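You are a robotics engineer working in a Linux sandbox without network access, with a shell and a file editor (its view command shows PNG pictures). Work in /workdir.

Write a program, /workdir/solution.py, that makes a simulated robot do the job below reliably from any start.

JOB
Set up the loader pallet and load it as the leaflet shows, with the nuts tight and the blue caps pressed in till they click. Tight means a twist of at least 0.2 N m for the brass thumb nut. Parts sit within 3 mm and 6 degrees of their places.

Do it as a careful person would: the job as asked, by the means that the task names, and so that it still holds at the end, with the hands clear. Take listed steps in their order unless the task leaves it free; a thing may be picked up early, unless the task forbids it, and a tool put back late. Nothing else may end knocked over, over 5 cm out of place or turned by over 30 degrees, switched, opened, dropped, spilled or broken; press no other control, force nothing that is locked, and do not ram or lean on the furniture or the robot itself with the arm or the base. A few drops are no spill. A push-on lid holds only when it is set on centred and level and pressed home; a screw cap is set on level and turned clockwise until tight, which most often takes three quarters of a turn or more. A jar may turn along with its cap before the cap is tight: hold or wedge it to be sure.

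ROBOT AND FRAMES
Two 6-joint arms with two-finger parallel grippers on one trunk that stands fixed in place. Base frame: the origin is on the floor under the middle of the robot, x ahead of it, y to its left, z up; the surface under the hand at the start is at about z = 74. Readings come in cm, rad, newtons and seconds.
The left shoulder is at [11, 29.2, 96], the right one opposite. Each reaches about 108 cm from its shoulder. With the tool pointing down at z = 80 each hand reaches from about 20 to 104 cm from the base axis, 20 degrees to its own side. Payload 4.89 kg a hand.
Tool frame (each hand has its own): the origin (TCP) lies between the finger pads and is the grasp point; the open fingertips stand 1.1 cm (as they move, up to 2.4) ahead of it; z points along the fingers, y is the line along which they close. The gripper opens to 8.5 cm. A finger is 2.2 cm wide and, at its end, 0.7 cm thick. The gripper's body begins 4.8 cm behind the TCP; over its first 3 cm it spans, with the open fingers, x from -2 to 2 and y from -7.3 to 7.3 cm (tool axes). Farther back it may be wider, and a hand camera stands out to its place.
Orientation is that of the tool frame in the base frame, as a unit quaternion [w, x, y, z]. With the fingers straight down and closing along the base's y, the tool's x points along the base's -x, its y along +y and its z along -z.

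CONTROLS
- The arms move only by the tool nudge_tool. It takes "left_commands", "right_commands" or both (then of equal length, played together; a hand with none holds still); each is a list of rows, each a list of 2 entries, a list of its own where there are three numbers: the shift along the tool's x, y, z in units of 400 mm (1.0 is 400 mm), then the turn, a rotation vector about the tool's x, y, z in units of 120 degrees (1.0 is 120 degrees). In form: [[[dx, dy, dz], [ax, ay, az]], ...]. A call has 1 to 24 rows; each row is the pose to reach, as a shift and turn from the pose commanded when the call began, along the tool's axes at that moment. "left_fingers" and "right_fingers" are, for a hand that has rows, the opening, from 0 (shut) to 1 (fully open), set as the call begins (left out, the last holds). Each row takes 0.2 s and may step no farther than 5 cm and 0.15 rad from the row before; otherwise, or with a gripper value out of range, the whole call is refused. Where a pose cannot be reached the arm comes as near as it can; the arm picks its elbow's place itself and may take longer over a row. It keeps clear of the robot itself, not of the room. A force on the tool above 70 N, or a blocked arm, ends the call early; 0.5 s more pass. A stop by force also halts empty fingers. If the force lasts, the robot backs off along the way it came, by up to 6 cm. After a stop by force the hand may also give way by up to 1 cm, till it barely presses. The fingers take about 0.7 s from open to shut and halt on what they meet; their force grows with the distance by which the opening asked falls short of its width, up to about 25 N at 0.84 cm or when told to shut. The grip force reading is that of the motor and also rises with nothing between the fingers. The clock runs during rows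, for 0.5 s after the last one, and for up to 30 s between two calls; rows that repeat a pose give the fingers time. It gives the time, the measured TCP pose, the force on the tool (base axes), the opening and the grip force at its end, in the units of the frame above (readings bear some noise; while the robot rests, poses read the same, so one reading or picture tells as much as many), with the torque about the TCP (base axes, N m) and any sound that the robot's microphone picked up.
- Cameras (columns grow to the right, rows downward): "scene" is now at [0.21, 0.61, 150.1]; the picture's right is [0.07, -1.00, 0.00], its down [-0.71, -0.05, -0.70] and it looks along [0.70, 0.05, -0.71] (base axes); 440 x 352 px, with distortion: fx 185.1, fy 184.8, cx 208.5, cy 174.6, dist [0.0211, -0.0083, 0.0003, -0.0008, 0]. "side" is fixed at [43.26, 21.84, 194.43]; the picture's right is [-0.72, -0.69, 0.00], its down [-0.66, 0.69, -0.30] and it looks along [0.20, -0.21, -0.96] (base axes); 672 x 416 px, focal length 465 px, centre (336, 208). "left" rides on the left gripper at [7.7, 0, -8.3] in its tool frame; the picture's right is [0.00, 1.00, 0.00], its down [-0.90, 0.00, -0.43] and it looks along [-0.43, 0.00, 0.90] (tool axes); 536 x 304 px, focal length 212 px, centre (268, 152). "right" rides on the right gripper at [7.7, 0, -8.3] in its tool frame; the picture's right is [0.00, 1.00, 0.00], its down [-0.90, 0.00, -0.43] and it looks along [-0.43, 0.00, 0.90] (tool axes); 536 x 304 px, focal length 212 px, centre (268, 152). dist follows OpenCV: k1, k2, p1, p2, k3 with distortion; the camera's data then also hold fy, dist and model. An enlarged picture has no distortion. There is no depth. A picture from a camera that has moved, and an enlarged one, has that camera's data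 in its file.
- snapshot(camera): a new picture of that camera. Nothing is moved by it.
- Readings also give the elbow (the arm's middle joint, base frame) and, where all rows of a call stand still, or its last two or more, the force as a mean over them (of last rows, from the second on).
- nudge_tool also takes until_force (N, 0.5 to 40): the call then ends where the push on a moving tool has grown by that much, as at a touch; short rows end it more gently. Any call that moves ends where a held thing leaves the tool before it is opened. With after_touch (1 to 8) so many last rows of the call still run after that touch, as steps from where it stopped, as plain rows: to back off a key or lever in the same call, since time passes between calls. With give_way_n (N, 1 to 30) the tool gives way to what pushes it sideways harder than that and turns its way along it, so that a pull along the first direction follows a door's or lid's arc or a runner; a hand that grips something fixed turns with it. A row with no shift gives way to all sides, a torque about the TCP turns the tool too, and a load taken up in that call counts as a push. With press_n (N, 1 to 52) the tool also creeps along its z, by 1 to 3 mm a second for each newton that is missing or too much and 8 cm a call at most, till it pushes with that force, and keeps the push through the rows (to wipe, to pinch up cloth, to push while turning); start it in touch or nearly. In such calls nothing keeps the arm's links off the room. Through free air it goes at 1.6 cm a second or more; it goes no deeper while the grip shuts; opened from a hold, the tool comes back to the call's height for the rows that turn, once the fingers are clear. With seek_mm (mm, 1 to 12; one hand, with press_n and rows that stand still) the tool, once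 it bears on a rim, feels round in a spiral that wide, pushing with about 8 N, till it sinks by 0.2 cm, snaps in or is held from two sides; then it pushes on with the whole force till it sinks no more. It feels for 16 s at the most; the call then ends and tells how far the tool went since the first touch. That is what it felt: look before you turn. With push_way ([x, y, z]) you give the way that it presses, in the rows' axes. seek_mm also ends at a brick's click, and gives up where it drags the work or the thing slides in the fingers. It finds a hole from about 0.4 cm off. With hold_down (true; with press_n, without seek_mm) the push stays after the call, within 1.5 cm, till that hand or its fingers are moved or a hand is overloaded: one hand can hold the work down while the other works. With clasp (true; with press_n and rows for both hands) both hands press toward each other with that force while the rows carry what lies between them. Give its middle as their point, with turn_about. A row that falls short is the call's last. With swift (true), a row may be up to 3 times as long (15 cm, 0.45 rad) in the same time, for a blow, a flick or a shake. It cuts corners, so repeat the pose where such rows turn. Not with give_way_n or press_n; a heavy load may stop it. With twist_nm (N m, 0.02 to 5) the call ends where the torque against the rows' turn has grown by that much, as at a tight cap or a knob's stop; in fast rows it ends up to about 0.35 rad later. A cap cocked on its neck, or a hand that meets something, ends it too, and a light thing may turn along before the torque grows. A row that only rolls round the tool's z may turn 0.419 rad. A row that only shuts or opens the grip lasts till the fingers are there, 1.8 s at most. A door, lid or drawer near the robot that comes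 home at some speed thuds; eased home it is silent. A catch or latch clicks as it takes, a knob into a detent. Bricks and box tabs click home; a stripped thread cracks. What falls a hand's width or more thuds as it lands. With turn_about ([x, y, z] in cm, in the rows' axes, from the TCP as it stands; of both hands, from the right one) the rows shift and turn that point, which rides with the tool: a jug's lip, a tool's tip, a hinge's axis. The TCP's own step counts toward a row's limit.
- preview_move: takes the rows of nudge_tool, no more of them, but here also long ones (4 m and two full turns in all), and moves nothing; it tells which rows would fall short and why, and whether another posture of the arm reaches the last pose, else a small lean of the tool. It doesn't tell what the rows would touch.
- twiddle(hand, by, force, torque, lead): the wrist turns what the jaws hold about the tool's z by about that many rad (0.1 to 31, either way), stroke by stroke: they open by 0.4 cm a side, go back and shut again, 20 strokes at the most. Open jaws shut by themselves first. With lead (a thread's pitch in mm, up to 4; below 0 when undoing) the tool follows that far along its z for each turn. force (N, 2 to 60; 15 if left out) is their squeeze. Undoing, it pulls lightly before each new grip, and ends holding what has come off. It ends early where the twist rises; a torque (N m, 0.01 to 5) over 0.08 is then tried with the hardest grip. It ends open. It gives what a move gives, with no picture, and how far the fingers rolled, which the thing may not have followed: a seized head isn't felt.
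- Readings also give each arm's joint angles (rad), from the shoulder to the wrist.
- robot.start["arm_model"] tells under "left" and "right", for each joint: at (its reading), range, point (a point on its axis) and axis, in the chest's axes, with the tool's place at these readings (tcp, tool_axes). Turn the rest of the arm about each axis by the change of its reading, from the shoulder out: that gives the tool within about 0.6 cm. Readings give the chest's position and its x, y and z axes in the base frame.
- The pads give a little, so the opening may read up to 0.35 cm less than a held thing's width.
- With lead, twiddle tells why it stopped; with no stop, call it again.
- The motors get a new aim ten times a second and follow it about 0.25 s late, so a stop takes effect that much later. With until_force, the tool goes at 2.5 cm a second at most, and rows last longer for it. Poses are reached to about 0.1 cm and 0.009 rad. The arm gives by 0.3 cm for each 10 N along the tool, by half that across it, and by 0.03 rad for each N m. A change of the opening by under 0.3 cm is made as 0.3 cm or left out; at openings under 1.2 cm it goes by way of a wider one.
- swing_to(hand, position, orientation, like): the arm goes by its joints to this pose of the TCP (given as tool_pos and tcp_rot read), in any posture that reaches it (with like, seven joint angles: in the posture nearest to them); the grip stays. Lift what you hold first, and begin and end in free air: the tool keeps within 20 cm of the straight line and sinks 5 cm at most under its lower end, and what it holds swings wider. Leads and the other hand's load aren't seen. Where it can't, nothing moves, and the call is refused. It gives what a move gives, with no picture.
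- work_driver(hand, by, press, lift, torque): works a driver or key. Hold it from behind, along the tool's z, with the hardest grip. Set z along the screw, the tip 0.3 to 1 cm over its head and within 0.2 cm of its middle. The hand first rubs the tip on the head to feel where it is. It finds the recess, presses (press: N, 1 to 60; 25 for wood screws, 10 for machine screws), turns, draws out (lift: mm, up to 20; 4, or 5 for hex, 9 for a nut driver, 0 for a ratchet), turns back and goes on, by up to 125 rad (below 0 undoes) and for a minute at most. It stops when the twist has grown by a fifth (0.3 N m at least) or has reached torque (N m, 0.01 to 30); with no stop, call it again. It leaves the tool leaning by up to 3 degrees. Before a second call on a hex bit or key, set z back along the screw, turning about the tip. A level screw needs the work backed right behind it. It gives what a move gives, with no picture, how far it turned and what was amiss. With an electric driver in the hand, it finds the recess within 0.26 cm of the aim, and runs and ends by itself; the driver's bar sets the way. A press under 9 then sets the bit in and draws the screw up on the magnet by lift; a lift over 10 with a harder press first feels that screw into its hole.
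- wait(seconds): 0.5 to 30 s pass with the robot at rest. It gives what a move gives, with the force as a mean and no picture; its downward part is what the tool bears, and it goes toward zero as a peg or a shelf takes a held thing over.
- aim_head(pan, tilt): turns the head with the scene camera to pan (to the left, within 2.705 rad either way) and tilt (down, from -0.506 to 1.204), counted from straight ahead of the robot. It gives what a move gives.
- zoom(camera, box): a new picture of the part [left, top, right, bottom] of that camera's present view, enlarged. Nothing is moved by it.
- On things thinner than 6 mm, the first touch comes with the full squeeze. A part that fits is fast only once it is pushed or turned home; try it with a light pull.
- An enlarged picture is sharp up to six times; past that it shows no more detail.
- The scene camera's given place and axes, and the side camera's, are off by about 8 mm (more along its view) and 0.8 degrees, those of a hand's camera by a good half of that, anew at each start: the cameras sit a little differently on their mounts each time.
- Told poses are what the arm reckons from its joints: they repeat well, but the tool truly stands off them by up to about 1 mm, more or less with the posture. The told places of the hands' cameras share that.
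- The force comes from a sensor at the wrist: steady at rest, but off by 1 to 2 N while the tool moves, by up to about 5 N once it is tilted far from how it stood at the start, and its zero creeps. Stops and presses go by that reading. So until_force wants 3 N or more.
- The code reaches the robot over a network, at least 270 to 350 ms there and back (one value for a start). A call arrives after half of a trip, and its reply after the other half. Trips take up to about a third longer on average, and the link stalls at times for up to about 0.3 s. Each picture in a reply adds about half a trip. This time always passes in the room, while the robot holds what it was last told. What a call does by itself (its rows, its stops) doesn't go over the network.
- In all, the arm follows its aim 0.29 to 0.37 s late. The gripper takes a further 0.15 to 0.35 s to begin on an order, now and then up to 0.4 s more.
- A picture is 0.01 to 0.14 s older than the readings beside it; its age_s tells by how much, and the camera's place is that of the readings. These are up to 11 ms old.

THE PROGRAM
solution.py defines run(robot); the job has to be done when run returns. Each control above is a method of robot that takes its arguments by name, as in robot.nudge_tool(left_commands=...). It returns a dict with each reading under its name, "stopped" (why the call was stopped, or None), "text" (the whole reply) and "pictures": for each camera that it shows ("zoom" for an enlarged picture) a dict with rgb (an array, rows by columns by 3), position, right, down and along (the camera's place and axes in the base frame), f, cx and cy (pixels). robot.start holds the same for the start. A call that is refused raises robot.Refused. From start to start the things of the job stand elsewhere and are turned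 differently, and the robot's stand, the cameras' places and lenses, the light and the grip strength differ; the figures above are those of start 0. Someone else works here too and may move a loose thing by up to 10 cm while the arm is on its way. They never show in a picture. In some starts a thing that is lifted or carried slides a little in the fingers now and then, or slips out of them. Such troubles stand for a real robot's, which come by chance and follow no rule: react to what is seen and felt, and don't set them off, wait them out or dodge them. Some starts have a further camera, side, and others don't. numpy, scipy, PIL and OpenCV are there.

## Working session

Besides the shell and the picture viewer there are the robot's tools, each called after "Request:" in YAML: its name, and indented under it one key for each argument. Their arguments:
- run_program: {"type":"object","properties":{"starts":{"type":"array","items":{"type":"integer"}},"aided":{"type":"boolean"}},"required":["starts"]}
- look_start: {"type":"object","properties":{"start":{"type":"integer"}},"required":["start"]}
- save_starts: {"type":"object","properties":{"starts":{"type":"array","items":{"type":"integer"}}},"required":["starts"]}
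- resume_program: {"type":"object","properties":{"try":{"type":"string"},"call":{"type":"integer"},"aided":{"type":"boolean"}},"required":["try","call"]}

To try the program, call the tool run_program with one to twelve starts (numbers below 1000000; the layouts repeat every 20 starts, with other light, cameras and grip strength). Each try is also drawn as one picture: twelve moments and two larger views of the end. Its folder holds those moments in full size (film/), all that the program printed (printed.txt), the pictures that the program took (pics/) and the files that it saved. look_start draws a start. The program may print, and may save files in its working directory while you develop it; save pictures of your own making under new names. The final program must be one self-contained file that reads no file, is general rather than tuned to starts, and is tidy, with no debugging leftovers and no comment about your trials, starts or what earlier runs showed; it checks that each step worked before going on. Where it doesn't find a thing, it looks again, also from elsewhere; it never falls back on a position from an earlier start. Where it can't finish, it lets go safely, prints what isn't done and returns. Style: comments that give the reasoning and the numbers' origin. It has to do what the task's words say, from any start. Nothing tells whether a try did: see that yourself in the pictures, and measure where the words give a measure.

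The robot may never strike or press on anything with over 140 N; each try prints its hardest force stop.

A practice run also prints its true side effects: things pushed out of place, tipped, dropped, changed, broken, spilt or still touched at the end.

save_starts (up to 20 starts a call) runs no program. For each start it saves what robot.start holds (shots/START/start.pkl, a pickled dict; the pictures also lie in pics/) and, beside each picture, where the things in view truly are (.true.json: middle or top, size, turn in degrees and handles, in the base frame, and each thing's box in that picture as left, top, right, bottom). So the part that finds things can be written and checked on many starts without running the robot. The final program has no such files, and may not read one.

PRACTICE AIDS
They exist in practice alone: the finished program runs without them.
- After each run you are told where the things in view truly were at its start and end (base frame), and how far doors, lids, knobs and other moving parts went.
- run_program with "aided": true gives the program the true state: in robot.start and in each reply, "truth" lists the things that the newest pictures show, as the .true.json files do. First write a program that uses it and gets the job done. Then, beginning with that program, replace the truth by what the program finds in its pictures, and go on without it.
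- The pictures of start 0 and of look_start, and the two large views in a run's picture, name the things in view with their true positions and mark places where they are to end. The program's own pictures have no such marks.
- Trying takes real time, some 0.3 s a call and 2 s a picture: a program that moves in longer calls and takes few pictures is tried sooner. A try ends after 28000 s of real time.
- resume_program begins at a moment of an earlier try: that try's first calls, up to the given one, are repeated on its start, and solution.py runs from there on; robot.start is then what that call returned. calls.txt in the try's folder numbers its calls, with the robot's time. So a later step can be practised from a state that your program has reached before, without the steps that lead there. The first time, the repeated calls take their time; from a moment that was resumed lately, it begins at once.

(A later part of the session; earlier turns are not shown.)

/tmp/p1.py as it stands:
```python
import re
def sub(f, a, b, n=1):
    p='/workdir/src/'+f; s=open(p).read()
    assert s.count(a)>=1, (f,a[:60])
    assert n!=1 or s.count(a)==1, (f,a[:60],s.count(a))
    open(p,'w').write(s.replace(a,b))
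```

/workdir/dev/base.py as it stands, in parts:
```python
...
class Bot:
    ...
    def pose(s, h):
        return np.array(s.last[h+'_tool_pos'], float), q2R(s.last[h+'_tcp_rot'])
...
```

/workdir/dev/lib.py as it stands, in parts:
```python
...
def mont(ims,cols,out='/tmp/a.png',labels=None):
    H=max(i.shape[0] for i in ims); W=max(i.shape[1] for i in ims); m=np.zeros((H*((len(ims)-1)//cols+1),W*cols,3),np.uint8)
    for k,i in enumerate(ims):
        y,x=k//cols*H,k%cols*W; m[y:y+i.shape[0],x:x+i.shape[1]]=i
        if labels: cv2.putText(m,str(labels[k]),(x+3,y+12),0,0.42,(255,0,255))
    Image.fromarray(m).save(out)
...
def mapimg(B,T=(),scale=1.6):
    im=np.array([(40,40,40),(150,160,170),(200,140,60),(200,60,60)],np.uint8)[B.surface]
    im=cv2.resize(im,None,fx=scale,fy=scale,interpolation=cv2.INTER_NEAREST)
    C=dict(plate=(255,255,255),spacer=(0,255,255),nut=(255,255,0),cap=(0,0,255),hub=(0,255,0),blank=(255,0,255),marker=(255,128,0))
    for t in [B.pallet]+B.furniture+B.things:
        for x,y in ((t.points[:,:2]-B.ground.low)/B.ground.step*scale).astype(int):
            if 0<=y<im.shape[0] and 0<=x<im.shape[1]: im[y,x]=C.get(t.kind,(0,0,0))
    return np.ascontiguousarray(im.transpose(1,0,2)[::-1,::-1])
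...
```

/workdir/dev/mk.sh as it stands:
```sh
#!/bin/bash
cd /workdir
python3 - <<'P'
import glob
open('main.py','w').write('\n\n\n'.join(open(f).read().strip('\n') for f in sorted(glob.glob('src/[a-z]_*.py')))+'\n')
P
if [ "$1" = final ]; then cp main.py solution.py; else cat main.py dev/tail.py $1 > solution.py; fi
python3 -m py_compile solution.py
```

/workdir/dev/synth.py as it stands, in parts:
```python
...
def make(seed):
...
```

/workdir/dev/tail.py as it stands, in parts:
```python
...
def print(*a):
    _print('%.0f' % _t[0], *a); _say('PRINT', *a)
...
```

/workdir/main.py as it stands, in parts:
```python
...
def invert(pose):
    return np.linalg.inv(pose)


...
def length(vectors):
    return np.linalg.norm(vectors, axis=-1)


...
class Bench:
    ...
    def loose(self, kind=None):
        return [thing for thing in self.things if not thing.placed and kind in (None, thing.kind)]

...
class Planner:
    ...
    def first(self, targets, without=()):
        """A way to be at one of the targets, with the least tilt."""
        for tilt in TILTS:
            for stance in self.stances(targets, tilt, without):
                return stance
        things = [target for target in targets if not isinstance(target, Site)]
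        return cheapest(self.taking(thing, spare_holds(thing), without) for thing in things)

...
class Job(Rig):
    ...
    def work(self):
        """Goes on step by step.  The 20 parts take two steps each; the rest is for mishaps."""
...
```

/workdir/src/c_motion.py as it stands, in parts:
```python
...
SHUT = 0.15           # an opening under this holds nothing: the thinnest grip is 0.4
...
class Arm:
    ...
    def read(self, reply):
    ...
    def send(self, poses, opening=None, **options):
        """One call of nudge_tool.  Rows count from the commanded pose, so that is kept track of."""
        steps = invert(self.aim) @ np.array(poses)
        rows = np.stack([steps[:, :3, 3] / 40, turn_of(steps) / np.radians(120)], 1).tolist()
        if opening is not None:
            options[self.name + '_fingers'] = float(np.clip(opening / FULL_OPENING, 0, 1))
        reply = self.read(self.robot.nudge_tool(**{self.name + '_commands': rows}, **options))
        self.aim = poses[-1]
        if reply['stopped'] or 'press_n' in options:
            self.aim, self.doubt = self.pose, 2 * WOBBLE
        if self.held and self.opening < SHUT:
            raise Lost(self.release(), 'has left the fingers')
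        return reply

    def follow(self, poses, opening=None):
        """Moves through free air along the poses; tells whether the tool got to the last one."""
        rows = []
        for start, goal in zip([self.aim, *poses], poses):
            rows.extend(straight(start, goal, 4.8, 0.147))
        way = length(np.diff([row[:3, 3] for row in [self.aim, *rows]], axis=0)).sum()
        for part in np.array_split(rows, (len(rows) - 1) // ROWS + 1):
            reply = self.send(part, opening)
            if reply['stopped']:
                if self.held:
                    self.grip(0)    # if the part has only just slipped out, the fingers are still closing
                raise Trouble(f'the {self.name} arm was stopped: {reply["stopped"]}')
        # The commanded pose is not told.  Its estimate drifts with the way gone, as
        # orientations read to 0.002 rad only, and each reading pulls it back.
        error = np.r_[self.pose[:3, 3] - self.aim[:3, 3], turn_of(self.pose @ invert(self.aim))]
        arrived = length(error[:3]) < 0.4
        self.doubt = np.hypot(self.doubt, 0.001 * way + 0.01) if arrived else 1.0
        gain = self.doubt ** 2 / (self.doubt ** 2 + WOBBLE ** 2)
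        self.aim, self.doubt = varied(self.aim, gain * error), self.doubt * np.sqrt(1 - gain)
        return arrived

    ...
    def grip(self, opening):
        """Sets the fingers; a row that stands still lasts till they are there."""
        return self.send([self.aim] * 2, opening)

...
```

Request:
run_program:
  starts: [48,45,42,51,56,47]
  aided: true

```text
start 48: the program ran to its end; ended at 249 s after 84 calls; force stops 0; side effects: none; picture: runs/028_start48/film.png
truly, at the start (base frame, cm): plate spacer middle [93.7, -4.2, 74.8], turned -137.0 degrees; plate spacer middle [82.0, 40.9, 74.8], turned 76.0 degrees; plate spacer middle [86.7, 42.2, 74.8], turned -10.0 degrees; plate spacer middle [90.8, 38.4, 74.8], turned 160.0 degrees; pocket plate middle [63.4, 22.1, 76.0], turned -82.0 degrees; pocket plate middle [64.7, -19.3, 76.5], turned 46.0 degrees; cast blank middle [90.3, 10.2, 77.7], turned 107.0 degrees; finished hub middle [85.7, -32.1, 77.6], turned 22.0 degrees; cast blank middle [93.1, 23.7, 77.7], turned 46.0 degrees; finished hub middle [89.8, -43.9, 77.6], turned 124.0 degrees; cast blank middle [79.0, 12.9, 77.7], turned -105.0 degrees; finished hub middle [80.8, -61.0, 77.6], turned -50.0 degrees; yellow lot marker middle [94.5, -54.4, 76.9], turned 159.0 degrees; brass thumb nut middle [81.0, 36.4, 74.8], turned 33.0 degrees; brass thumb nut middle [54.0, -7.1, 74.8], turned 115.0 degrees; brass thumb nut middle [82.1, 22.7, 74.8], turned -159.0 degrees
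truly, at the end (base frame, cm): plate spacer middle [93.7, -4.2, 74.8], turned -137.0 degrees; plate spacer middle [82.0, 40.9, 74.8], turned 76.0 degrees; plate spacer middle [86.7, 42.2, 74.8], turned -10.0 degrees; plate spacer middle [90.8, 38.4, 74.8], turned 160.0 degrees; pocket plate middle [63.4, 22.1, 76.0], turned -82.0 degrees; pocket plate middle [64.7, -19.3, 76.5], turned 46.0 degrees; cast blank middle [90.3, 10.2, 77.7], turned 107.0 degrees; finished hub middle [85.7, -32.1, 77.6], turned 22.0 degrees; cast blank middle [93.1, 23.7, 77.7], turned 46.0 degrees; finished hub middle [89.8, -43.9, 77.6], turned 124.0 degrees; cast blank middle [79.0, 12.9, 77.7], turned -105.0 degrees; finished hub middle [80.8, -61.0, 77.6], turned -50.0 degrees; yellow lot marker middle [79.0, -26.8, 78.1], turned -88.0 degrees; brass thumb nut middle [81.0, 36.4, 74.8], turned 33.0 degrees; brass thumb nut middle [54.0, -7.1, 74.8], turned 115.0 degrees; brass thumb nut middle [82.1, 22.7, 74.8], turned -159.0 degrees
0 mode 0
249 done

start 45: the program ran to its end; ended at 233 s after 83 calls; force stops 0; side effects: none; picture: runs/028_start45/film.png
truly, at the start (base frame, cm): plate spacer middle [77.7, 40.1, 74.8], turned -93.0 degrees; plate spacer middle [69.3, 24.9, 74.8], turned -111.0 degrees; plate spacer middle [90.6, 24.7, 74.8], turned 31.0 degrees; plate spacer middle [70.0, 34.8, 74.8], turned -122.0 degrees; pocket plate middle [60.5, 23.7, 76.5], turned -87.0 degrees; pocket plate middle [63.3, -12.8, 76.5], turned 99.0 degrees; cast blank middle [77.9, 24.2, 77.7], turned 86.0 degrees; finished hub middle [87.9, -32.1, 77.6], turned -23.0 degrees; cast blank middle [84.8, 36.3, 77.7], turned -81.0 degrees; finished hub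 middle [103.5, -37.8, 77.6], turned 164.0 degrees; cast blank middle [92.0, 17.0, 77.7], turned 10.0 degrees; finished hub middle [82.2, -48.1, 77.6], turned 153.0 degrees; yellow lot marker middle [82.8, -24.1, 76.9], turned 21.0 degrees; brass thumb nut middle [97.6, 37.4, 74.8], turned -72.0 degrees; brass thumb nut middle [101.6, 24.3, 74.8], turned 123.0 degrees; brass thumb nut middle [84.0, 48.4, 74.8], turned 94.0 degrees
truly, at the end (base frame, cm): plate spacer middle [77.7, 40.1, 74.8], turned -93.0 degrees; plate spacer middle [69.3, 24.9, 74.8], turned -111.0 degrees; plate spacer middle [90.6, 24.7, 74.8], turned 31.0 degrees; plate spacer middle [70.0, 34.8, 74.8], turned -122.0 degrees; pocket plate middle [60.5, 23.7, 76.5], turned -87.0 degrees; pocket plate middle [63.3, -12.8, 76.5], turned 99.0 degrees; cast blank middle [77.9, 24.2, 77.7], turned 86.0 degrees; finished hub middle [87.9, -32.1, 77.6], turned -23.0 degrees; cast blank middle [84.8, 36.3, 77.7], turned -81.0 degrees; finished hub middle [103.5, -37.8, 77.6], turned 164.0 degrees; cast blank middle [92.0, 17.0, 77.7], turned 10.0 degrees; finished hub middle [82.2, -48.1, 77.6], turned 153.0 degrees; yellow lot marker middle [79.0, -16.9, 78.1], turned 89.0 degrees; brass thumb nut middle [97.6, 37.4, 74.8], turned -72.0 degrees; brass thumb nut middle [101.6, 24.3, 74.8], turned 123.0 degrees; brass thumb nut middle [84.0, 48.4, 74.8], turned 94.0 degrees
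0 mode 0
233 done

start 42: the program ran to its end; ended at 270 s after 96 calls; force stops 0; side effects: none; picture: runs/028_start42/film.png
truly, at the start (base frame, cm): plate spacer middle [71.0, 46.9, 74.8], turned -72.0 degrees; plate spacer middle [82.4, 14.4, 74.8], turned -22.0 degrees; plate spacer middle [87.1, 14.3, 74.8], turned 136.0 degrees; plate spacer middle [91.1, 23.7, 74.8], turned 89.0 degrees; pocket plate middle [52.8, 14.6, 76.1], turned -94.0 degrees; pocket plate middle [56.4, -27.0, 76.5], turned -85.0 degrees; cast blank middle [80.0, 21.2, 77.7], turned -95.0 degrees; finished hub middle [77.5, -30.0, 77.6], turned -54.0 degrees; cast blank middle [84.2, 48.2, 77.7], turned 42.0 degrees; finished hub middle [96.9, -41.2, 77.6], turned -148.0 degrees; cast blank middle [70.8, 22.5, 77.7], turned -7.0 degrees; finished hub middle [80.3, -43.3, 77.6], turned 7.0 degrees; yellow lot marker middle [60.2, -48.9, 76.9], turned -1.0 degrees; brass thumb nut middle [51.3, -7.3, 74.8], turned -173.0 degrees; brass thumb nut middle [63.5, 39.2, 74.8], turned 153.0 degrees; brass thumb nut middle [66.2, 33.7, 74.8], turned 61.0 degrees
truly, at the end (base frame, cm): plate spacer middle [71.0, 46.9, 74.8], turned -72.0 degrees; plate spacer middle [82.4, 14.4, 74.8], turned -22.0 degrees; plate spacer middle [87.1, 14.3, 74.8], turned 136.0 degrees; plate spacer middle [91.1, 23.7, 74.8], turned 89.0 degrees; pocket plate middle [52.8, 14.6, 76.1], turned -94.0 degrees; pocket plate middle [56.4, -27.0, 76.5], turned -85.0 degrees; cast blank middle [80.0, 21.2, 77.7], turned -95.0 degrees; finished hub middle [77.5, -30.0, 77.6], turned -54.0 degrees; cast blank middle [84.2, 48.2, 77.7], turned 42.0 degrees; finished hub middle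 [96.9, -41.2, 77.6], turned -148.0 degrees; cast blank middle [70.8, 22.5, 77.7], turned -7.0 degrees; finished hub middle [80.3, -43.3, 77.6], turned 7.0 degrees; yellow lot marker middle [74.0, -21.8, 78.1], turned -90.0 degrees; brass thumb nut middle [51.3, -7.3, 74.8], turned -173.0 degrees; brass thumb nut middle [63.5, 39.2, 74.8], turned 153.0 degrees; brass thumb nut middle [66.2, 33.7, 74.8], turned 61.0 degrees
0 mode 2
201 a marker does not show where it stands
269 done

start 51: the program ran to its end; ended at 269 s after 102 calls; force stops 0; side effects: none; picture: runs/028_start51/film.png
truly, at the start (base frame, cm): plate spacer middle [43.8, -1.1, 74.8], turned -97.0 degrees; plate spacer middle [75.4, 18.4, 74.8], turned -8.0 degrees; plate spacer middle [71.4, 20.0, 74.8], turned -34.0 degrees; plate spacer middle [63.9, 40.3, 74.8], turned -134.0 degrees; pocket plate middle [45.5, 24.9, 76.0], turned 108.0 degrees; pocket plate middle [52.8, -9.5, 76.3], turned -177.0 degrees; cast blank middle [78.9, 31.3, 77.7], turned 1.0 degrees; finished hub middle [67.5, -27.0, 77.6], turned -144.0 degrees; cast blank middle [69.7, 27.3, 77.7], turned -80.0 degrees; finished hub middle [45.7, -39.9, 77.6], turned -56.0 degrees; cast blank middle [73.0, 45.4, 77.7], turned 135.0 degrees; finished hub middle [63.4, -38.7, 77.6], turned -82.0 degrees; yellow lot marker middle [78.6, -43.3, 76.9], turned -128.0 degrees; brass thumb nut middle [76.5, 8.3, 74.8], turned 146.0 degrees; brass thumb nut middle [49.6, 5.2, 74.8], turned -59.0 degrees; brass thumb nut middle [57.7, 46.0, 74.8], turned -154.0 degrees
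truly, at the end (base frame, cm): plate spacer middle [43.8, -1.1, 74.8], turned -97.0 degrees; plate spacer middle [75.4, 18.4, 74.8], turned -8.0 degrees; plate spacer middle [71.4, 20.0, 74.8], turned -34.0 degrees; plate spacer middle [63.9, 40.3, 74.8], turned -134.0 degrees; pocket plate middle [45.5, 24.9, 76.0], turned 108.0 degrees; pocket plate middle [52.8, -9.5, 76.3], turned -177.0 degrees; cast blank middle [78.9, 31.3, 77.7], turned 1.0 degrees; finished hub middle [67.5, -27.0, 77.6], turned -144.0 degrees; cast blank middle [69.7, 27.3, 77.7], turned -80.0 degrees; finished hub middle [45.7, -39.9, 77.6], turned -56.0 degrees; cast blank middle [73.0, 45.4, 77.7], turned 135.0 degrees; finished hub middle [63.4, -38.7, 77.6], turned -82.0 degrees; yellow lot marker middle [64.0, -21.9, 78.1], turned -90.0 degrees; brass thumb nut middle [76.5, 8.3, 74.8], turned 146.0 degrees; brass thumb nut middle [49.6, 5.2, 74.8], turned -59.0 degrees; brass thumb nut middle [57.7, 46.0, 74.8], turned -154.0 degrees
0 mode 1
269 done

start 56: the program ran to its end; ended at 321 s after 112 calls; force stops 0; side effects: none; picture: runs/028_start56/film.png
truly, at the start (base frame, cm): plate spacer middle [59.2, 9.8, 74.8], turned 72.0 degrees; plate spacer middle [69.7, 30.6, 74.8], turned 162.0 degrees; plate spacer middle [46.0, -10.4, 74.8], turned 32.0 degrees; plate spacer middle [62.3, 3.9, 74.8], turned 177.0 degrees; pocket plate middle [37.8, 9.7, 76.3], turned -86.0 degrees; pocket plate middle [56.6, -19.4, 76.3], turned 174.0 degrees; cast blank middle [72.1, -2.8, 77.7], turned 91.0 degrees; finished hub middle [70.8, -39.6, 77.6], turned -102.0 degrees; cast blank middle [60.7, 40.7, 77.7], turned 40.0 degrees; finished hub middle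 [64.3, -50.8, 77.6], turned 7.0 degrees; cast blank middle [52.3, 9.0, 77.7], turned 177.0 degrees; finished hub middle [52.7, -71.5, 77.6], turned -8.0 degrees; yellow lot marker middle [55.0, -39.5, 76.9], turned 172.0 degrees; brass thumb nut middle [52.6, 29.5, 74.8], turned -117.0 degrees; brass thumb nut middle [49.1, 19.8, 74.8], turned 98.0 degrees; brass thumb nut middle [78.2, 12.1, 74.8], turned 170.0 degrees
truly, at the end (base frame, cm): plate spacer middle [59.2, 9.8, 74.8], turned 72.0 degrees; plate spacer middle [69.7, 30.6, 74.8], turned 162.0 degrees; plate spacer middle [46.0, -10.4, 74.8], turned 32.0 degrees; plate spacer middle [62.3, 3.9, 74.8], turned 177.0 degrees; pocket plate middle [37.8, 9.7, 76.3], turned -86.0 degrees; pocket plate middle [56.6, -19.4, 76.3], turned 174.0 degrees; cast blank middle [72.1, -2.8, 77.7], turned 91.0 degrees; finished hub middle [70.8, -39.6, 77.6], turned -102.0 degrees; cast blank middle [60.7, 40.7, 77.7], turned 40.0 degrees; finished hub middle [64.3, -50.8, 77.6], turned 7.0 degrees; cast blank middle [52.3, 9.0, 77.7], turned 177.0 degrees; finished hub middle [52.7, -71.5, 77.6], turned -8.0 degrees; yellow lot marker middle [59.0, -31.9, 78.1], turned -90.0 degrees; brass thumb nut middle [52.6, 29.5, 74.8], turned -117.0 degrees; brass thumb nut middle [49.1, 19.8, 74.8], turned 98.0 degrees; brass thumb nut middle [78.2, 12.1, 74.8], turned 170.0 degrees
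0 mode 1
214 something is in the way under a marker
218 a marker has left the fingers
321 done

start 47: the program ran to its end; ended at 275 s after 98 calls; force stops 0; side effects: none; picture: runs/028_start47/film.png
truly, at the start (base frame, cm): plate spacer middle [89.5, 13.2, 74.8], turned 84.0 degrees; plate spacer middle [52.3, -12.9, 74.8], turned -40.0 degrees; plate spacer middle [89.5, 20.7, 74.8], turned 43.0 degrees; plate spacer middle [48.2, 25.8, 74.8], turned 159.0 degrees; pocket plate middle [49.0, 17.6, 76.6], turned 118.0 degrees; pocket plate middle [50.5, -32.3, 76.5], turned 102.0 degrees; cast blank middle [79.4, 34.4, 77.7], turned -173.0 degrees; finished hub middle [85.2, -45.3, 77.6], turned -31.0 degrees; cast blank middle [69.2, 18.2, 77.7], turned 19.0 degrees; finished hub middle [65.5, -56.0, 77.6], turned -107.0 degrees; cast blank middle [65.0, 35.9, 77.7], turned -178.0 degrees; finished hub middle [80.2, -59.8, 77.6], turned -73.0 degrees; yellow lot marker middle [71.1, -45.3, 76.9], turned 177.0 degrees; brass thumb nut middle [86.4, 3.1, 74.8], turned 131.0 degrees; brass thumb nut middle [59.9, 28.7, 74.8], turned 148.0 degrees; brass thumb nut middle [77.4, 12.0, 74.8], turned -78.0 degrees
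truly, at the end (base frame, cm): plate spacer middle [89.5, 13.2, 74.8], turned 84.0 degrees; plate spacer middle [52.3, -12.9, 74.8], turned -40.0 degrees; plate spacer middle [89.5, 20.7, 74.8], turned 43.0 degrees; plate spacer middle [48.2, 25.8, 74.8], turned 159.0 degrees; pocket plate middle [49.0, 17.6, 76.6], turned 118.0 degrees; pocket plate middle [50.5, -32.3, 76.5], turned 102.0 degrees; cast blank middle [79.4, 34.4, 77.7], turned -173.0 degrees; finished hub middle [85.2, -45.3, 77.6], turned -31.0 degrees; cast blank middle [69.2, 18.2, 77.7], turned 19.0 degrees; finished hub middle [65.5, -56.0, 77.6], turned -107.0 degrees; cast blank middle [65.0, 35.9, 77.7], turned -178.0 degrees; finished hub middle [80.2, -59.8, 77.6], turned -73.0 degrees; yellow lot marker middle [69.0, -31.9, 78.1], turned -90.0 degrees; brass thumb nut middle [86.4, 3.1, 74.8], turned 131.0 degrees; brass thumb nut middle [59.9, 28.7, 74.8], turned 148.0 degrees; brass thumb nut middle [77.4, 12.0, 74.8], turned -78.0 degrees
0 mode 1
275 done
```

```bash
cd /workdir; for s in 56 42 51; do echo == $s; sed -n '/STEP marker/,$p' runs/028_start$s/moves.txt | cut -c1-230 | head -48; done; wc -l /tmp/sy3.txt; grep -v -E "\{\}$" /tmp/sy3.txt | cut -c1-250
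```

```text
== 56
   # STEP marker view 39 cpu 92
   # PICK marker right cost 0.60 [ 55.04 -39.4   74.  ] tilt 0 dir 113 lean 34 width 4.0 bbbccchhhmnnnnppssss
195.5 r follow<travel<hover rows 9 op 5.8  -> [55.26, -38.37, 88.04] err [0.08, 0.07, 0.0] roll -1.83 lean 34 F [1.1, -0.9, 1.6] Mz -0.11 w 5.83  
202.0 r feel<pick<step rows 17 op None {'until_force': 4.0} -> [55.2, -38.51, 80.01] err [-0.01, 0.02, -0.03] roll -1.86 lean 34 F [1.0, -1.3, 1.4] Mz -0.10 w 5.81  
205.0 r grip<pick<step rows 2 op 0  -> [55.2, -38.51, 80.02] err [-0.01, 0.02, -0.02] roll -1.86 lean 34 F [1.1, -1.1, 1.8] Mz -0.10 w 4.00  
206.6 r follow<rise<pick rows 3 op None  -> [55.19, -38.54, 83.03] err [-0.02, -0.01, -0.01] roll -1.86 lean 34 F [1.2, -0.9, 1.1] Mz -0.13 w 4.00  
   # STEP marker view 40 cpu 94
   # REST marker ('[ 47.9  -43.45  74.  ] tilt 0 dir 0', 'lean 34 cost 0.03') cpu 0
209.9 r follow<travel<hover rows 10 op None  -> [47.4, -42.59, 89.05] err [0.0, -0.02, 0.03] roll -0.89 lean 34 F [0.7, -0.8, -1.1] Mz -0.02 w 4.00  
   # HOLD 040_set_aside marker [ 0.   -0.03  0.   -0.   -0.    0.  ] [0.75 0.76]
213.8 r feel<set_aside<step rows 17 op None {'until_force': 4.0} -> [47.41, -42.57, 87.16] err [-0.01, -0.01, 6.14] roll -0.90 lean 34 F [0.7, -0.7, -0.4] Mz -0.01 w 2.89 stopped in row 5 (right hand): the held thing left the tool
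   # PRINT something is in the way under a marker
   # STEP marker view 41 cpu 96
   # REST marker ('[ 53.9  -48.25  74.  ] tilt 0 dir 0', 'lean 34 cost 0.05') cpu 0
217.6 r follow<travel<hover rows 13 op None  -> [52.91, -48.36, 89.03] err [0.0, 0.04, 0.01] roll 0.73 lean 34 F [-0.1, 0.7, -1.7] Mz -0.06 w 0.00  
   # PRINT a marker has left the fingers
   # STEP marker view 41 cpu 96
220.4 r follow<travel<face rows 8 op 8.5  -> [58.57, -45.41, 94.36] err [-0.06, 0.08, -0.03] roll 0.77 lean 11 F [0.7, -0.6, 1.5] Mz -0.04 w 8.48  
231.0 r follow<travel<face rows 16 op 8.5  -> [44.48, -47.57, 89.9] err [0.03, -0.1, 0.03] roll -1.18 lean 11 F [0.9, -0.4, 0.3] Mz -0.05 w 8.48  
236.4 r follow<travel<face rows 18 op 8.5  -> [45.05, -46.08, 89.83] err [0.03, 0.01, -0.04] roll 1.36 lean 11 F [0.3, -0.2, -0.4] Mz 0.00 w 8.48  
   # IDENT 043_close_look marker at [ 44.45 -46.66  76.9 ] -> [ 45.28 -45.67  75.17] tilt 78 dir -141 score 0.71 cpu 13
   # STEP marker view 45 cpu 114
   # PICK marker right cost 0.83 [ 45.28 -45.67  75.36] tilt 78 dir -141 lean 34 width 2.4 bbbccchhhmnnnnppssss
252.6 r follow<travel<hover rows 4 op 4.2  -> [43.3, -47.36, 85.47] err [0.04, -0.02, 0.02] roll 1.65 lean 35 F [-0.2, 0.2, -1.0] Mz -0.03 w 4.21  
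259.2 r feel<pick<step rows 18 op None {'until_force': 4.0} -> [43.26, -47.36, 76.88] err [0.0, -0.02, 0.05] roll 1.65 lean 34 F [-0.4, 0.5, -0.8] Mz -0.05 w 4.21  
261.1 r grip<pick<step rows 2 op 0  -> [43.25, -47.36, 76.87] err [-0.01, -0.02, 0.04] roll 1.65 lean 34 F [-0.3, 0.5, -0.9] Mz -0.06 w 2.40  
262.9 r follow<rise<pick rows 3 op None  -> [43.25, -47.35, 79.8] err [-0.01, -0.01, -0.03] roll 1.65 lean 34 F [-0.5, 0.6, -1.8] Mz -0.09 w 2.40  
   # STEP marker view 46 cpu 116
   # REST marker ('[ 57.5  -42.25  74.  ] tilt 0 dir 0', 'lean 43 cost 0.02') cpu 0
267.1 r follow<travel<hover rows 15 op None  -> [58.0, -41.43, 85.93] err [0.04, 0.03, 0.03] roll 0.87 lean 43 F [0.8, -1.2, 2.4] Mz -0.14 w 2.40  
   # HOLD 046_set_aside marker [ 0.11 -0.03  0.   -0.    0.    0.  ] [0.69 0.74]
275.0 r feel<set_aside<step rows 17 op None {'until_force': 4.0} -> [58.0, -41.44, 77.81] err [0.03, -0.07, -0.01] roll 0.87 lean 43 F [1.6, -1.2, 3.0] Mz -0.20 w 2.40  
277.2 r feel<set_aside<step rows 7 op None {'until_force': 4.0} -> [58.04, -41.43, 77.06] err [0.07, -0.06, 0.44] roll 0.87 lean 43 F [1.6, -1.0, 3.3] Mz -0.18 w 2.40 stopped in row 7 (right hand): the force on the tool changed by
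279.2 r grip<let_go<set_aside rows 2 op 4.2  -> [58.03, -41.43, 77.06] err [-0.01, 0.0, 0.0] roll 0.87 lean 43 F [1.2, -1.0, 2.7] Mz -0.17 w 4.24  
280.9 r follow<rise<set_aside rows 3 op None  -> [57.97, -41.41, 80.02] err [-0.07, 0.02, -0.04] roll 0.87 lean 43 F [1.1, -1.3, 2.0] Mz -0.18 w 4.24  
   # STEP marker view 47 cpu 119
   # PICK marker right cost 0.01 [ 57.5  -42.25  74.  ] tilt 0 dir 0 lean 0 width 0.4 bbbccchhhmnnnnppssss
284.1 r follow<travel<hover rows 10 op 2.2  -> [57.51, -42.23, 87.94] err [0.01, 0.02, 0.1] roll 1.32 lean 0 F [0.9, -0.2, -0.2] Mz -0.03 w 2.16  
291.0 r feel<pick<step rows 17 op None {'until_force': 4.0} -> [57.53, -42.4, 79.86] err [0.03, -0.01, 0.02] roll 1.32 lean 0 F [0.2, 0.4, 0.9] Mz -0.01 w 2.16  
293.0 r grip<pick<step rows 2 op 0  -> [57.52, -42.4, 79.85] err [0.02, -0.01, 0.01] roll 1.32 lean 0 F [0.3, 0.5, 0.7] Mz -0.01 w 0.41  
294.7 r follow<rise<pick rows 3 op None  -> [57.46, -42.39, 82.84] err [-0.04, 0.0, 0.0] roll 1.32 lean 0 F [0.2, -0.4, -0.2] Mz -0.03 w 0.41  
   # STEP marker view 48 cpu 121
297.2 r follow<travel<hover rows 7 op None  -> [59.0, -31.87, 88.83] err [-0.04, 0.03, -0.02] roll 1.63 lean 0 F [0.7, -0.7, 0.3] Mz -0.01 w 0.41  
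   # HOLD 048_place marker [ 0.   -0.04 -0.   -0.   -0.   -0.  ] [0.71 0.75]
   # SITE 048_place socket [-0.04  0.08 -0.   -0.    0.    0.  ] 
302.3 r feel<insert<place rows 13 op None {'until_force': 4.0} -> [59.0, -31.83, 82.37] err [0.04, -0.01, -0.0] roll 1.63 lean 0 F [0.4, -0.2, 0.1] Mz 0.00 w 0.41  
305.2 r feel<insert<place rows 8 op None {'until_force': 5.0} -> [58.99, -31.83, 81.05] err [0.03, -0.01, 0.21] roll 1.63 lean 0 F [0.1, -0.2, 1.3] Mz 0.00 w 0.41 stopped in row 8 (right hand): the force on the tool changed by as 
   # INSERT marker gap 0.06 True xy [0.05 0.01]
== 42
   # STEP marker view 39 cpu 97
   # PICK marker right cost 0.81 [ 60.14 -48.96  74.  ] tilt 0 dir 158 lean 45 width 4.0 bbbccchhhmnnnnppssss
194.6 r follow<travel<hover rows 10 op 5.8  -> [60.11, -47.77, 87.82] err [-0.06, -0.03, -0.08] roll -1.55 lean 45 F [0.5, 0.3, 0.4] Mz -0.09 w 5.81  
197.5 r follow<travel<hover rows 2 op 5.8  -> [60.11, -47.9, 87.92] err [0.02, -0.08, 0.02] roll -1.37 lean 45 F [0.4, 0.3, 0.0] Mz -0.12 w 5.83  
200.6 r follow<travel<hover rows 3 op 5.8  -> [60.44, -47.81, 87.84] err [0.03, 0.02, -0.06] roll -1.70 lean 45 F [0.8, 0.4, 0.3] Mz -0.11 w 5.83  
   # PRINT a marker does not show where it stands
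   # STEP marker view 42 cpu 100
205.2 r follow<travel<face rows 10 op 8.5  -> [56.3, -52.88, 94.37] err [-0.04, -0.01, -0.02] roll -1.80 lean 11 F [-0.3, -0.1, -0.6] Mz -0.04 w 8.50  
213.0 r follow<travel<face rows 7 op 8.5  -> [60.27, -49.76, 89.82] err [0.04, 0.0, -0.05] roll -1.26 lean 11 F [0.3, -0.4, 0.3] Mz -0.02 w 8.50  
218.0 r follow<travel<face rows 18 op 8.5  -> [60.8, -48.42, 89.8] err [-0.01, -0.04, -0.07] roll 1.22 lean 11 F [-0.2, 0.1, -0.5] Mz -0.03 w 8.50  
   # IDENT 044_close_look marker at [ 60.23 -48.95  76.9 ] -> [ 60.25 -48.93  73.89] tilt 0 dir -117 score 0.78 cpu 13
   # STEP marker view 46 cpu 118
   # PICK marker right cost 0.80 [ 60.24 -48.94  74.  ] tilt 0 dir -117 lean 45 width 4.0 bbbccchhhmnnnnppssss
234.4 r follow<travel<hover rows 10 op 5.8  -> [60.28, -47.74, 87.92] err [0.03, -0.02, 0.02] roll 1.61 lean 45 F [0.8, 0.6, 0.7] Mz -0.12 w 5.83  
240.6 r feel<pick<step rows 17 op None {'until_force': 4.0} -> [60.23, -47.82, 79.95] err [-0.01, -0.02, 0.05] roll 1.60 lean 45 F [0.5, 1.0, 0.0] Mz -0.08 w 5.83  
242.9 r grip<pick<step rows 2 op 0  -> [60.24, -47.81, 79.9] err [-0.0, -0.01, -0.0] roll 1.60 lean 45 F [0.9, 0.5, 0.7] Mz -0.11 w 4.00  
244.4 r follow<rise<pick rows 3 op None  -> [60.21, -47.79, 82.87] err [-0.03, 0.01, -0.03] roll 1.60 lean 45 F [1.3, 0.4, -0.4] Mz -0.19 w 4.00  
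   # STEP marker view 47 cpu 119
248.9 r follow<travel<hover rows 18 op None  -> [74.06, -21.93, 88.91] err [-0.04, 0.04, 0.01] roll -0.06 lean 45 F [0.1, -1.0, 0.8] Mz -0.04 w 4.00  
   # HOLD 047_place marker [-0.03  0.01 -0.   -0.    0.   -0.  ] [0.74 0.76]
   # SITE 047_place socket [ 0.12 -0.04  0.   -0.   -0.    0.  ] 
254.1 r feel<insert<place rows 13 op None {'until_force': 4.0} -> [75.22, -21.89, 82.49] err [0.02, 0.04, 0.02] roll -0.05 lean 45 F [0.1, -0.5, 0.4] Mz 0.01 w 4.00  
256.5 r feel<insert<place rows 8 op None {'until_force': 5.0} -> [75.18, -21.93, 81.09] err [-0.02, 0.0, 0.15] roll -0.05 lean 45 F [0.1, -0.5, 3.8] Mz 0.00 w 4.00  
   # INSERT marker gap -0.00 True xy [-0.02  0.01]
258.2 r grip<let_go<place rows 2 op 5.0  -> [75.17, -21.92, 80.94] err [-0.03, 0.01, -0.0] roll -0.05 lean 45 F [0.3, -0.9, 0.8] Mz -0.05 w 4.99  
259.7 r follow<rise<place rows 3 op None  -> [75.01, -21.91, 83.92] err [-0.01, 0.04, -0.02] roll -0.05 lean 45 F [0.1, -0.6, 0.7] Mz -0.01 w 4.99  
261.4 r follow<travel<review rows 3 op None  -> [74.06, -22.0, 89.12] err [0.0, -0.03, 0.03] roll -0.05 lean 45 F [0.3, -0.8, 0.7] Mz -0.04 w 4.99  
   # PLACED 048_review marker [ 0.1   0.01 -0.   -0.   -0.   -0.45] [0.85 1.  ]
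   # SITE 048_review socket [ 0.04 -0.03  0.   -0.    0.   -0.  ] 
264.3 r follow<travel<face rows 7 op 8.5  -> [78.58, -6.7, 103.52] err [0.05, -0.03, -0.04] roll -0.76 lean 11 F [0.0, -0.3, -0.6] Mz 0.02 w 8.47  
   # PLACED 049_inspect marker [ 0.18  0.15 -0.    0.    0.    0.16] [0.47 1.  ]
269.4 r follow<travel<park rows 14 op None  -> [42.03, -55.91, 107.99] err [0.03, 0.09, -0.01] roll 0.72 lean 0 F [0.4, 0.3, -0.4] Mz -0.01 w 8.47  
   # PRINT done
== 51
   # STEP marker view 39 cpu 90
   # PICK marker right cost 0.65 [ 78.58 -43.37  74.  ] tilt 0 dir -45 lean 34 width 4.0 bbbccchhhmnnnnppssss
186.2 r follow<travel<hover rows 14 op 5.8  -> [77.76, -42.75, 87.95] err [-0.04, 0.04, -0.09] roll -0.46 lean 34 F [1.6, -0.3, 1.2] Mz -0.06 w 5.83  
192.1 r follow<travel<hover rows 13 op 5.8  -> [78.62, -43.32, 87.98] err [-0.01, 0.0, -0.03] roll 1.17 lean 1 F [0.3, -0.1, -0.1] Mz 0.01 w 5.83  
195.6 r follow<travel<hover rows 13 op 5.8  -> [79.5, -43.89, 88.03] err [0.02, -0.02, -0.01] roll 2.90 lean 34 F [-1.4, 1.1, -1.0] Mz 0.00 w 5.83  
201.5 r follow<travel<hover rows 13 op 5.8  -> [78.59, -43.3, 88.05] err [0.03, -0.03, 0.02] roll 1.16 lean 1 F [0.8, 0.0, 0.5] Mz 0.00 w 5.83  
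204.9 r follow<travel<hover rows 12 op 5.8  -> [77.67, -42.7, 88.04] err [-0.03, 0.0, 0.0] roll -0.36 lean 34 F [1.9, -0.3, 1.3] Mz -0.06 w 5.83  
211.5 r feel<pick<step rows 17 op None {'until_force': 4.0} -> [77.84, -42.84, 80.06] err [0.02, 0.0, 0.02] roll -0.36 lean 34 F [2.3, -0.5, 1.5] Mz -0.05 w 5.83  
213.5 r grip<pick<step rows 2 op 0  -> [77.83, -42.84, 80.07] err [0.01, 0.0, 0.03] roll -0.36 lean 34 F [2.4, -0.3, 1.9] Mz -0.07 w 4.01  
215.1 r follow<rise<pick rows 3 op None  -> [77.84, -42.85, 83.04] err [0.02, -0.01, 0.0] roll -0.36 lean 34 F [1.9, -0.4, 0.7] Mz -0.09 w 4.01  
   # STEP marker view 42 cpu 95
   # REST marker ('[ 75.78 -33.45  74.  ] tilt 0 dir 0', 'lean 34 cost 0.97') cpu 0
217.5 r follow<travel<hover rows 6 op None  -> [74.9, -33.09, 89.09] err [0.03, 0.03, 0.02] roll -0.30 lean 34 F [1.8, -0.2, 0.9] Mz -0.04 w 4.01  
   # HOLD 042_set_aside marker [ 0.01 -0.04  0.    0.   -0.   -0.  ] [0.71 0.74]
223.4 r feel<set_aside<step rows 16 op None {'until_force': 4.0} -> [74.92, -33.11, 81.08] err [0.03, -0.02, 0.0] roll -0.30 lean 34 F [2.0, -0.4, 1.3] Mz -0.02 w 4.01  
225.8 r feel<set_aside<step rows 7 op None {'until_force': 4.0} -> [74.94, -33.13, 80.08] err [0.05, -0.04, 0.2] roll -0.30 lean 34 F [2.4, -0.9, 4.6] Mz -0.02 w 4.01  
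227.8 r grip<let_go<set_aside rows 2 op 5.81  -> [74.9, -33.12, 79.87] err [0.01, -0.03, -0.01] roll -0.30 lean 34 F [2.3, -0.1, 1.4] Mz -0.05 w 5.87  
229.4 r follow<rise<set_aside rows 3 op None  -> [74.93, -33.11, 82.91] err [0.04, -0.02, 0.03] roll -0.30 lean 34 F [2.2, -0.4, 0.7] Mz -0.07 w 5.87  
232.8 r follow<travel<face rows 11 op 8.5  -> [69.34, -4.01, 103.71] err [-0.06, 0.01, 0.01] roll -0.33 lean 11 F [-0.3, -0.5, -0.4] Mz 0.01 w 8.50  
   # STEP marker view 44 cpu 97
   # PICK marker right cost 0.05 [ 75.78 -33.45  74.  ] tilt 0 dir 0 lean 0 width 0.4 bbbccchhhmnnnnppssss
237.2 r follow<travel<hover rows 14 op 2.2  -> [75.8, -33.46, 87.83] err [0.02, -0.01, -0.01] roll -1.85 lean 0 F [0.2, 0.3, 0.3] Mz 0.02 w 2.17  
243.6 r feel<pick<step rows 16 op None {'until_force': 4.0} -> [75.87, -33.47, 79.78] err [0.1, 0.01, -0.06] roll -1.96 lean 0 F [0.6, -0.1, 0.4] Mz 0.01 w 2.17  
245.4 r grip<pick<step rows 2 op 0  -> [75.87, -33.47, 79.77] err [0.1, 0.01, -0.07] roll -1.96 lean 0 F [0.5, -0.2, 0.4] Mz 0.01 w 0.40  
247.1 r follow<rise<pick rows 3 op None  -> [75.83, -33.47, 82.79] err [0.06, 0.01, -0.05] roll -1.96 lean 0 F [0.3, 0.0, -0.5] Mz -0.01 w 0.40  
   # STEP marker view 45 cpu 99
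249.5 r follow<travel<hover rows 7 op None  -> [64.16, -21.91, 88.72] err [0.09, 0.0, -0.05] roll -1.68 lean 0 F [0.4, -0.1, 0.1] Mz 0.00 w 0.40  
   # HOLD 045_place marker [ 0.01 -0.01  0.    0.   -0.    0.  ] [0.76 0.77]
   # SITE 045_place socket [-0.03  0.06 -0.    0.   -0.    0.  ] 
254.5 r feel<insert<place rows 13 op None {'until_force': 4.0} -> [64.1, -21.85, 82.47] err [0.05, 0.01, 0.01] roll -1.69 lean 0 F [0.5, 0.5, 0.2] Mz 0.03 w 0.40  
257.1 r feel<insert<place rows 8 op None {'until_force': 5.0} -> [64.04, -21.88, 80.98] err [-0.01, -0.02, 0.05] roll -1.69 lean 0 F [0.5, -0.1, 1.1] Mz 0.01 w 0.40  
   # INSERT marker gap -0.10 True xy [0. 0.]
259.3 r grip<let_go<place rows 2 op 2.2  -> [64.04, -21.86, 80.87] err [-0.01, 0.0, -0.06] roll -1.68 lean 0 F [0.6, 0.3, 0.4] Mz 0.02 w 2.20  
260.9 r follow<rise<place rows 3 op None  -> [64.05, -21.85, 83.93] err [0.0, 0.01, -0.0] roll -1.68 lean 0 F [0.9, 0.1, -0.1] Mz -0.02 w 2.20  
262.5 r follow<travel<review rows 3 op None  -> [64.13, -21.87, 89.07] err [0.05, 0.06, -0.01] roll -1.69 lean 0 F [0.6, -0.2, -0.2] Mz -0.03 w 2.20  
   # PLACED 046_review marker [-0.02  0.12 -0.   -0.   -0.   -0.81] [0.69 0.97]
   # SITE 046_review socket [-0.    0.08 -0.    0.    0.    0.  ] 
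265.1 r follow<travel<face rows 5 op 8.5  -> [64.04, -9.33, 103.68] err [-0.01, 0.05, -0.02] roll -1.82 lean 11 F [0.6, 0.2, -0.2] Mz 0.00 w 8.50  
   # PLACED 047_inspect marker [-0.05  0.07 -0.    0.    0.    0.03] [0.49 0.95]
269.1 r follow<travel<park rows 12 op None  -> [42.01, -55.95, 108.07] err [0.01, 0.05, 0.07] roll 0.72 lean 0 F [1.1, 0.2, 0.1] Mz -0.01 w 8.50  
   # PRINT done
48 /tmp/sy3.txt
```

```bash
cd /workdir; for f in runs/02[1-8]_*/moves.txt; do grep -A4 "left the tool" $f | awk -v f=$(dirname $f | cut -c6-) '/left the tool/{match($0,/ w [0-9.]+/); printf "\n%s %s %s ->", f, $3, substr($0,RSTART,RLENGTH); next} /PRINT/{printf " [%s]", substr($0,12); next} / w [0-9]/{match($0,/ w [0-9.]+/); printf " %s", substr($0,RSTART+3,RLENGTH-3)}'; done | cut -c1-170 > /tmp/left.txt; wc -l /tmp/left.txt; grep -v -E -e "-> \[a [a-z]+ has left" /tmp/left.txt | head -60; echo; grep -h -o "stopped in row [0-9]* ([a-z]* hand): .\{0,40\}" runs/02[1-8]_*/moves.txt | sed 's/stopped in row [0-9]* ([a-z]* hand)//' | sort | uniq -c | sort -rn | head
```

```text
46 /tmp/left.txt

026_start77 follow<rise<pick  w 0.20 ->
026_start77 the  -> 0.00 [a hub has left the fingers]
028_start56 feel<set_aside<step  w 2.89 -> [something is in the way under a marker] 0.00

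    494 : the force on the tool changed by as much
    230 : it sank and bears again, or is held from
    189 : the torque grew by the amount asked; the
     45 : the held thing left the tool; the comman
```

```bash
cd /workdir; python3 - <<'E'
exec(open('/tmp/p1.py').read())
sub('c_motion.py',"""                if self.held:
                    self.grip(0)    # if the part has only just slipped out, the fingers are still closing
""","")
sub('c_motion.py',"""        if self.held and self.opening < SHUT:
""","""        if self.held and 'left the tool' in str(reply['stopped']):
            self.grip(0)    # the fingers may still be closing; their opening then tells for sure
        if self.held and self.opening < SHUT:
""")
E
dev/mk.sh; cp -r src dev/snap/029; sed -n '/def send/,/return reply/p' src/c_motion.py | head -22; sleep 420;  wc -l /tmp/sy3.txt; grep -v -E "\{\}$" /tmp/sy3.txt | cut -c1-250; grep -E "STUCK|culprit|recover|NOTOVER|skip|no inspect|no front|edgewise" /tmp/sy3.txt | sed 's/np.float64//' | cut -c1-220
```

```text
    def send(self, poses, opening=None, **options):
        """One call of nudge_tool.  Rows count from the commanded pose, so that is kept track of."""
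        steps = invert(self.aim) @ np.array(poses)
        rows = np.stack([steps[:, :3, 3] / 40, turn_of(steps) / np.radians(120)], 1).tolist()
        if opening is not None:
            options[self.name + '_fingers'] = float(np.clip(opening / FULL_OPENING, 0, 1))
        reply = self.read(self.robot.nudge_tool(**{self.name + '_commands': rows}, **options))
        self.aim = poses[-1]
        if reply['stopped'] or 'press_n' in options:
            self.aim, self.doubt = self.pose, 2 * WOBBLE
        if self.held and 'left the tool' in str(reply['stopped']):
            self.grip(0)    # the fingers may still be closing; their opening then tells for sure
        if self.held and self.opening < SHUT:
            raise Lost(self.release(), 'has left the fingers')
        return reply
118 /tmp/sy3.txt
1016 ok 29s pal [76. -7.] lean (22, 'spacer') cost ((0.78), 'put spacer') {'culprit blank for nut': 1, 'aside blank': 1, 'aside nut': 1} {}
1020 ok 27s pal [ 78. -10.] lean (22, 'spacer') cost ((0.89), 'put spacer') {'aside nut': 2, 'edgewise': 1} {}
1025 ok 32s pal [79. -4.] lean (22, 'spacer') cost ((0.69), 'put spacer') {'culprit blank for spacer': 1, 'aside blank': 1, 'aside nut': 1} {}
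1032 ok 15s pal [ 79. -11.] lean (11, 'spacer') cost ((0.53), 'put spacer') {'aside nut': 2, 'edgewise': 1} {}
1043 STUCK no spacer can be brought to its site 10s pal [ 76. -13.] lean (11, 'spacer') cost ((0.78), 'put spacer') {'recover spacer': 3} {}
1053 ok 5s pal [ 79. -10.] lean (22, 'nut') cost ((0.75), 'put spacer') {'aside nut': 1, 'edgewise': 1} {}
1074 ok 8s pal [80. -9.] lean (45, 'nut') cost ((0.76), 'put spacer') {'aside nut': 2, 'culprit blank for nut': 1, 'aside blank': 1, 'edgewise': 1} {}
1091 ok 5s pal [ 75. -12.] lean (22, 'spacer') cost ((0.86), 'put spacer') {'aside nut': 1, 'edgewise': 1} {}
1100 ok 6s pal [ 76. -11.] lean (22, 'nut') cost ((0.73), 'nut') {'culprit blank for nut': 1, 'aside blank': 1, 'aside nut': 1} {}
1101 STUCK no nut can be brought to its site 11s pal [ 79. -14.] lean (22, 'spacer') cost ((0.84), 'put spacer') {'aside nut': 1, 'recover nut': 3} {}
1103 STUCK no spacer can be brought to its site 5s pal [76. -2.] lean (0, 'spacer') cost ((1.13), 'spacer') {'recover spacer': 3} {}
1108 STUCK no nut can be brought to its site 15s pal [77. -5.] lean (22, 'nut') cost ((0.69), 'put spacer') {'aside nut': 2, 'recover nut': 3} {}
1112 STUCK no nut can be brought to its site 19s pal [78. -6.] lean (22, 'spacer') cost ((0.74), 'put spacer') {'recover nut': 6} {}
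1113 ok 7s pal [ 80. -14.] lean (45, 'nut') cost ((0.96), 'put spacer') {'aside nut': 2, 'culprit blank for nut': 2, 'aside blank': 2} {}
```

```bash
cd /workdir; cat > /tmp/s99.py <<'E'
__name__='x'
exec(open('/workdir/dev/synth.py').read())
ims=[];lab=[]
for seed in map(int,sys.argv[1:]):
    J=make(seed); B=J.bench
    try: J.work()
    except Stuck as e: print(seed,e)
    for t in B.loose(J.due): print('  ',t.kind,t.pose[:2,3],'rel',(invert(B.pallet.pose)@t.pose)[:2,3],'dist',[round(length(t.pose[:2,3]-a.shoulder[:2])) for a in J.arms],'alone',bool(J.planner.first([t],B.loose())))
    ims.append(mapimg(B,scale=1.6)); lab.append(seed)
mont(ims,3,labels=lab)
E
X0=75 GAP=1.0 FAR=101 python3 /tmp/s99.py 1043 1101 1103 1108 1112
```

```text
1043 no spacer can be brought to its site
   spacer [99.65 18.55] rel [-31.83  23.8 ] dist [97, 112] alone False
1101 no nut can be brought to its site
   nut [56.26  0.04] rel [-13.82 -23.19] dist [65, 66] alone False
1103 no spacer can be brought to its site
   spacer [101.    33.74] rel [-36.1   24.84] dist [95, 121] alone False
1108 no nut can be brought to its site
   nut [55.09 13.35] rel [-18.05 -22.04] dist [57, 74] alone False
1112 no nut can be brought to its site
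   nut [55.41 14.53] rel [-20.42 -22.5 ] dist [57, 75] alone False
   nut [55.22  6.42] rel [-12.3 -22.7] dist [61, 69] alone False
```

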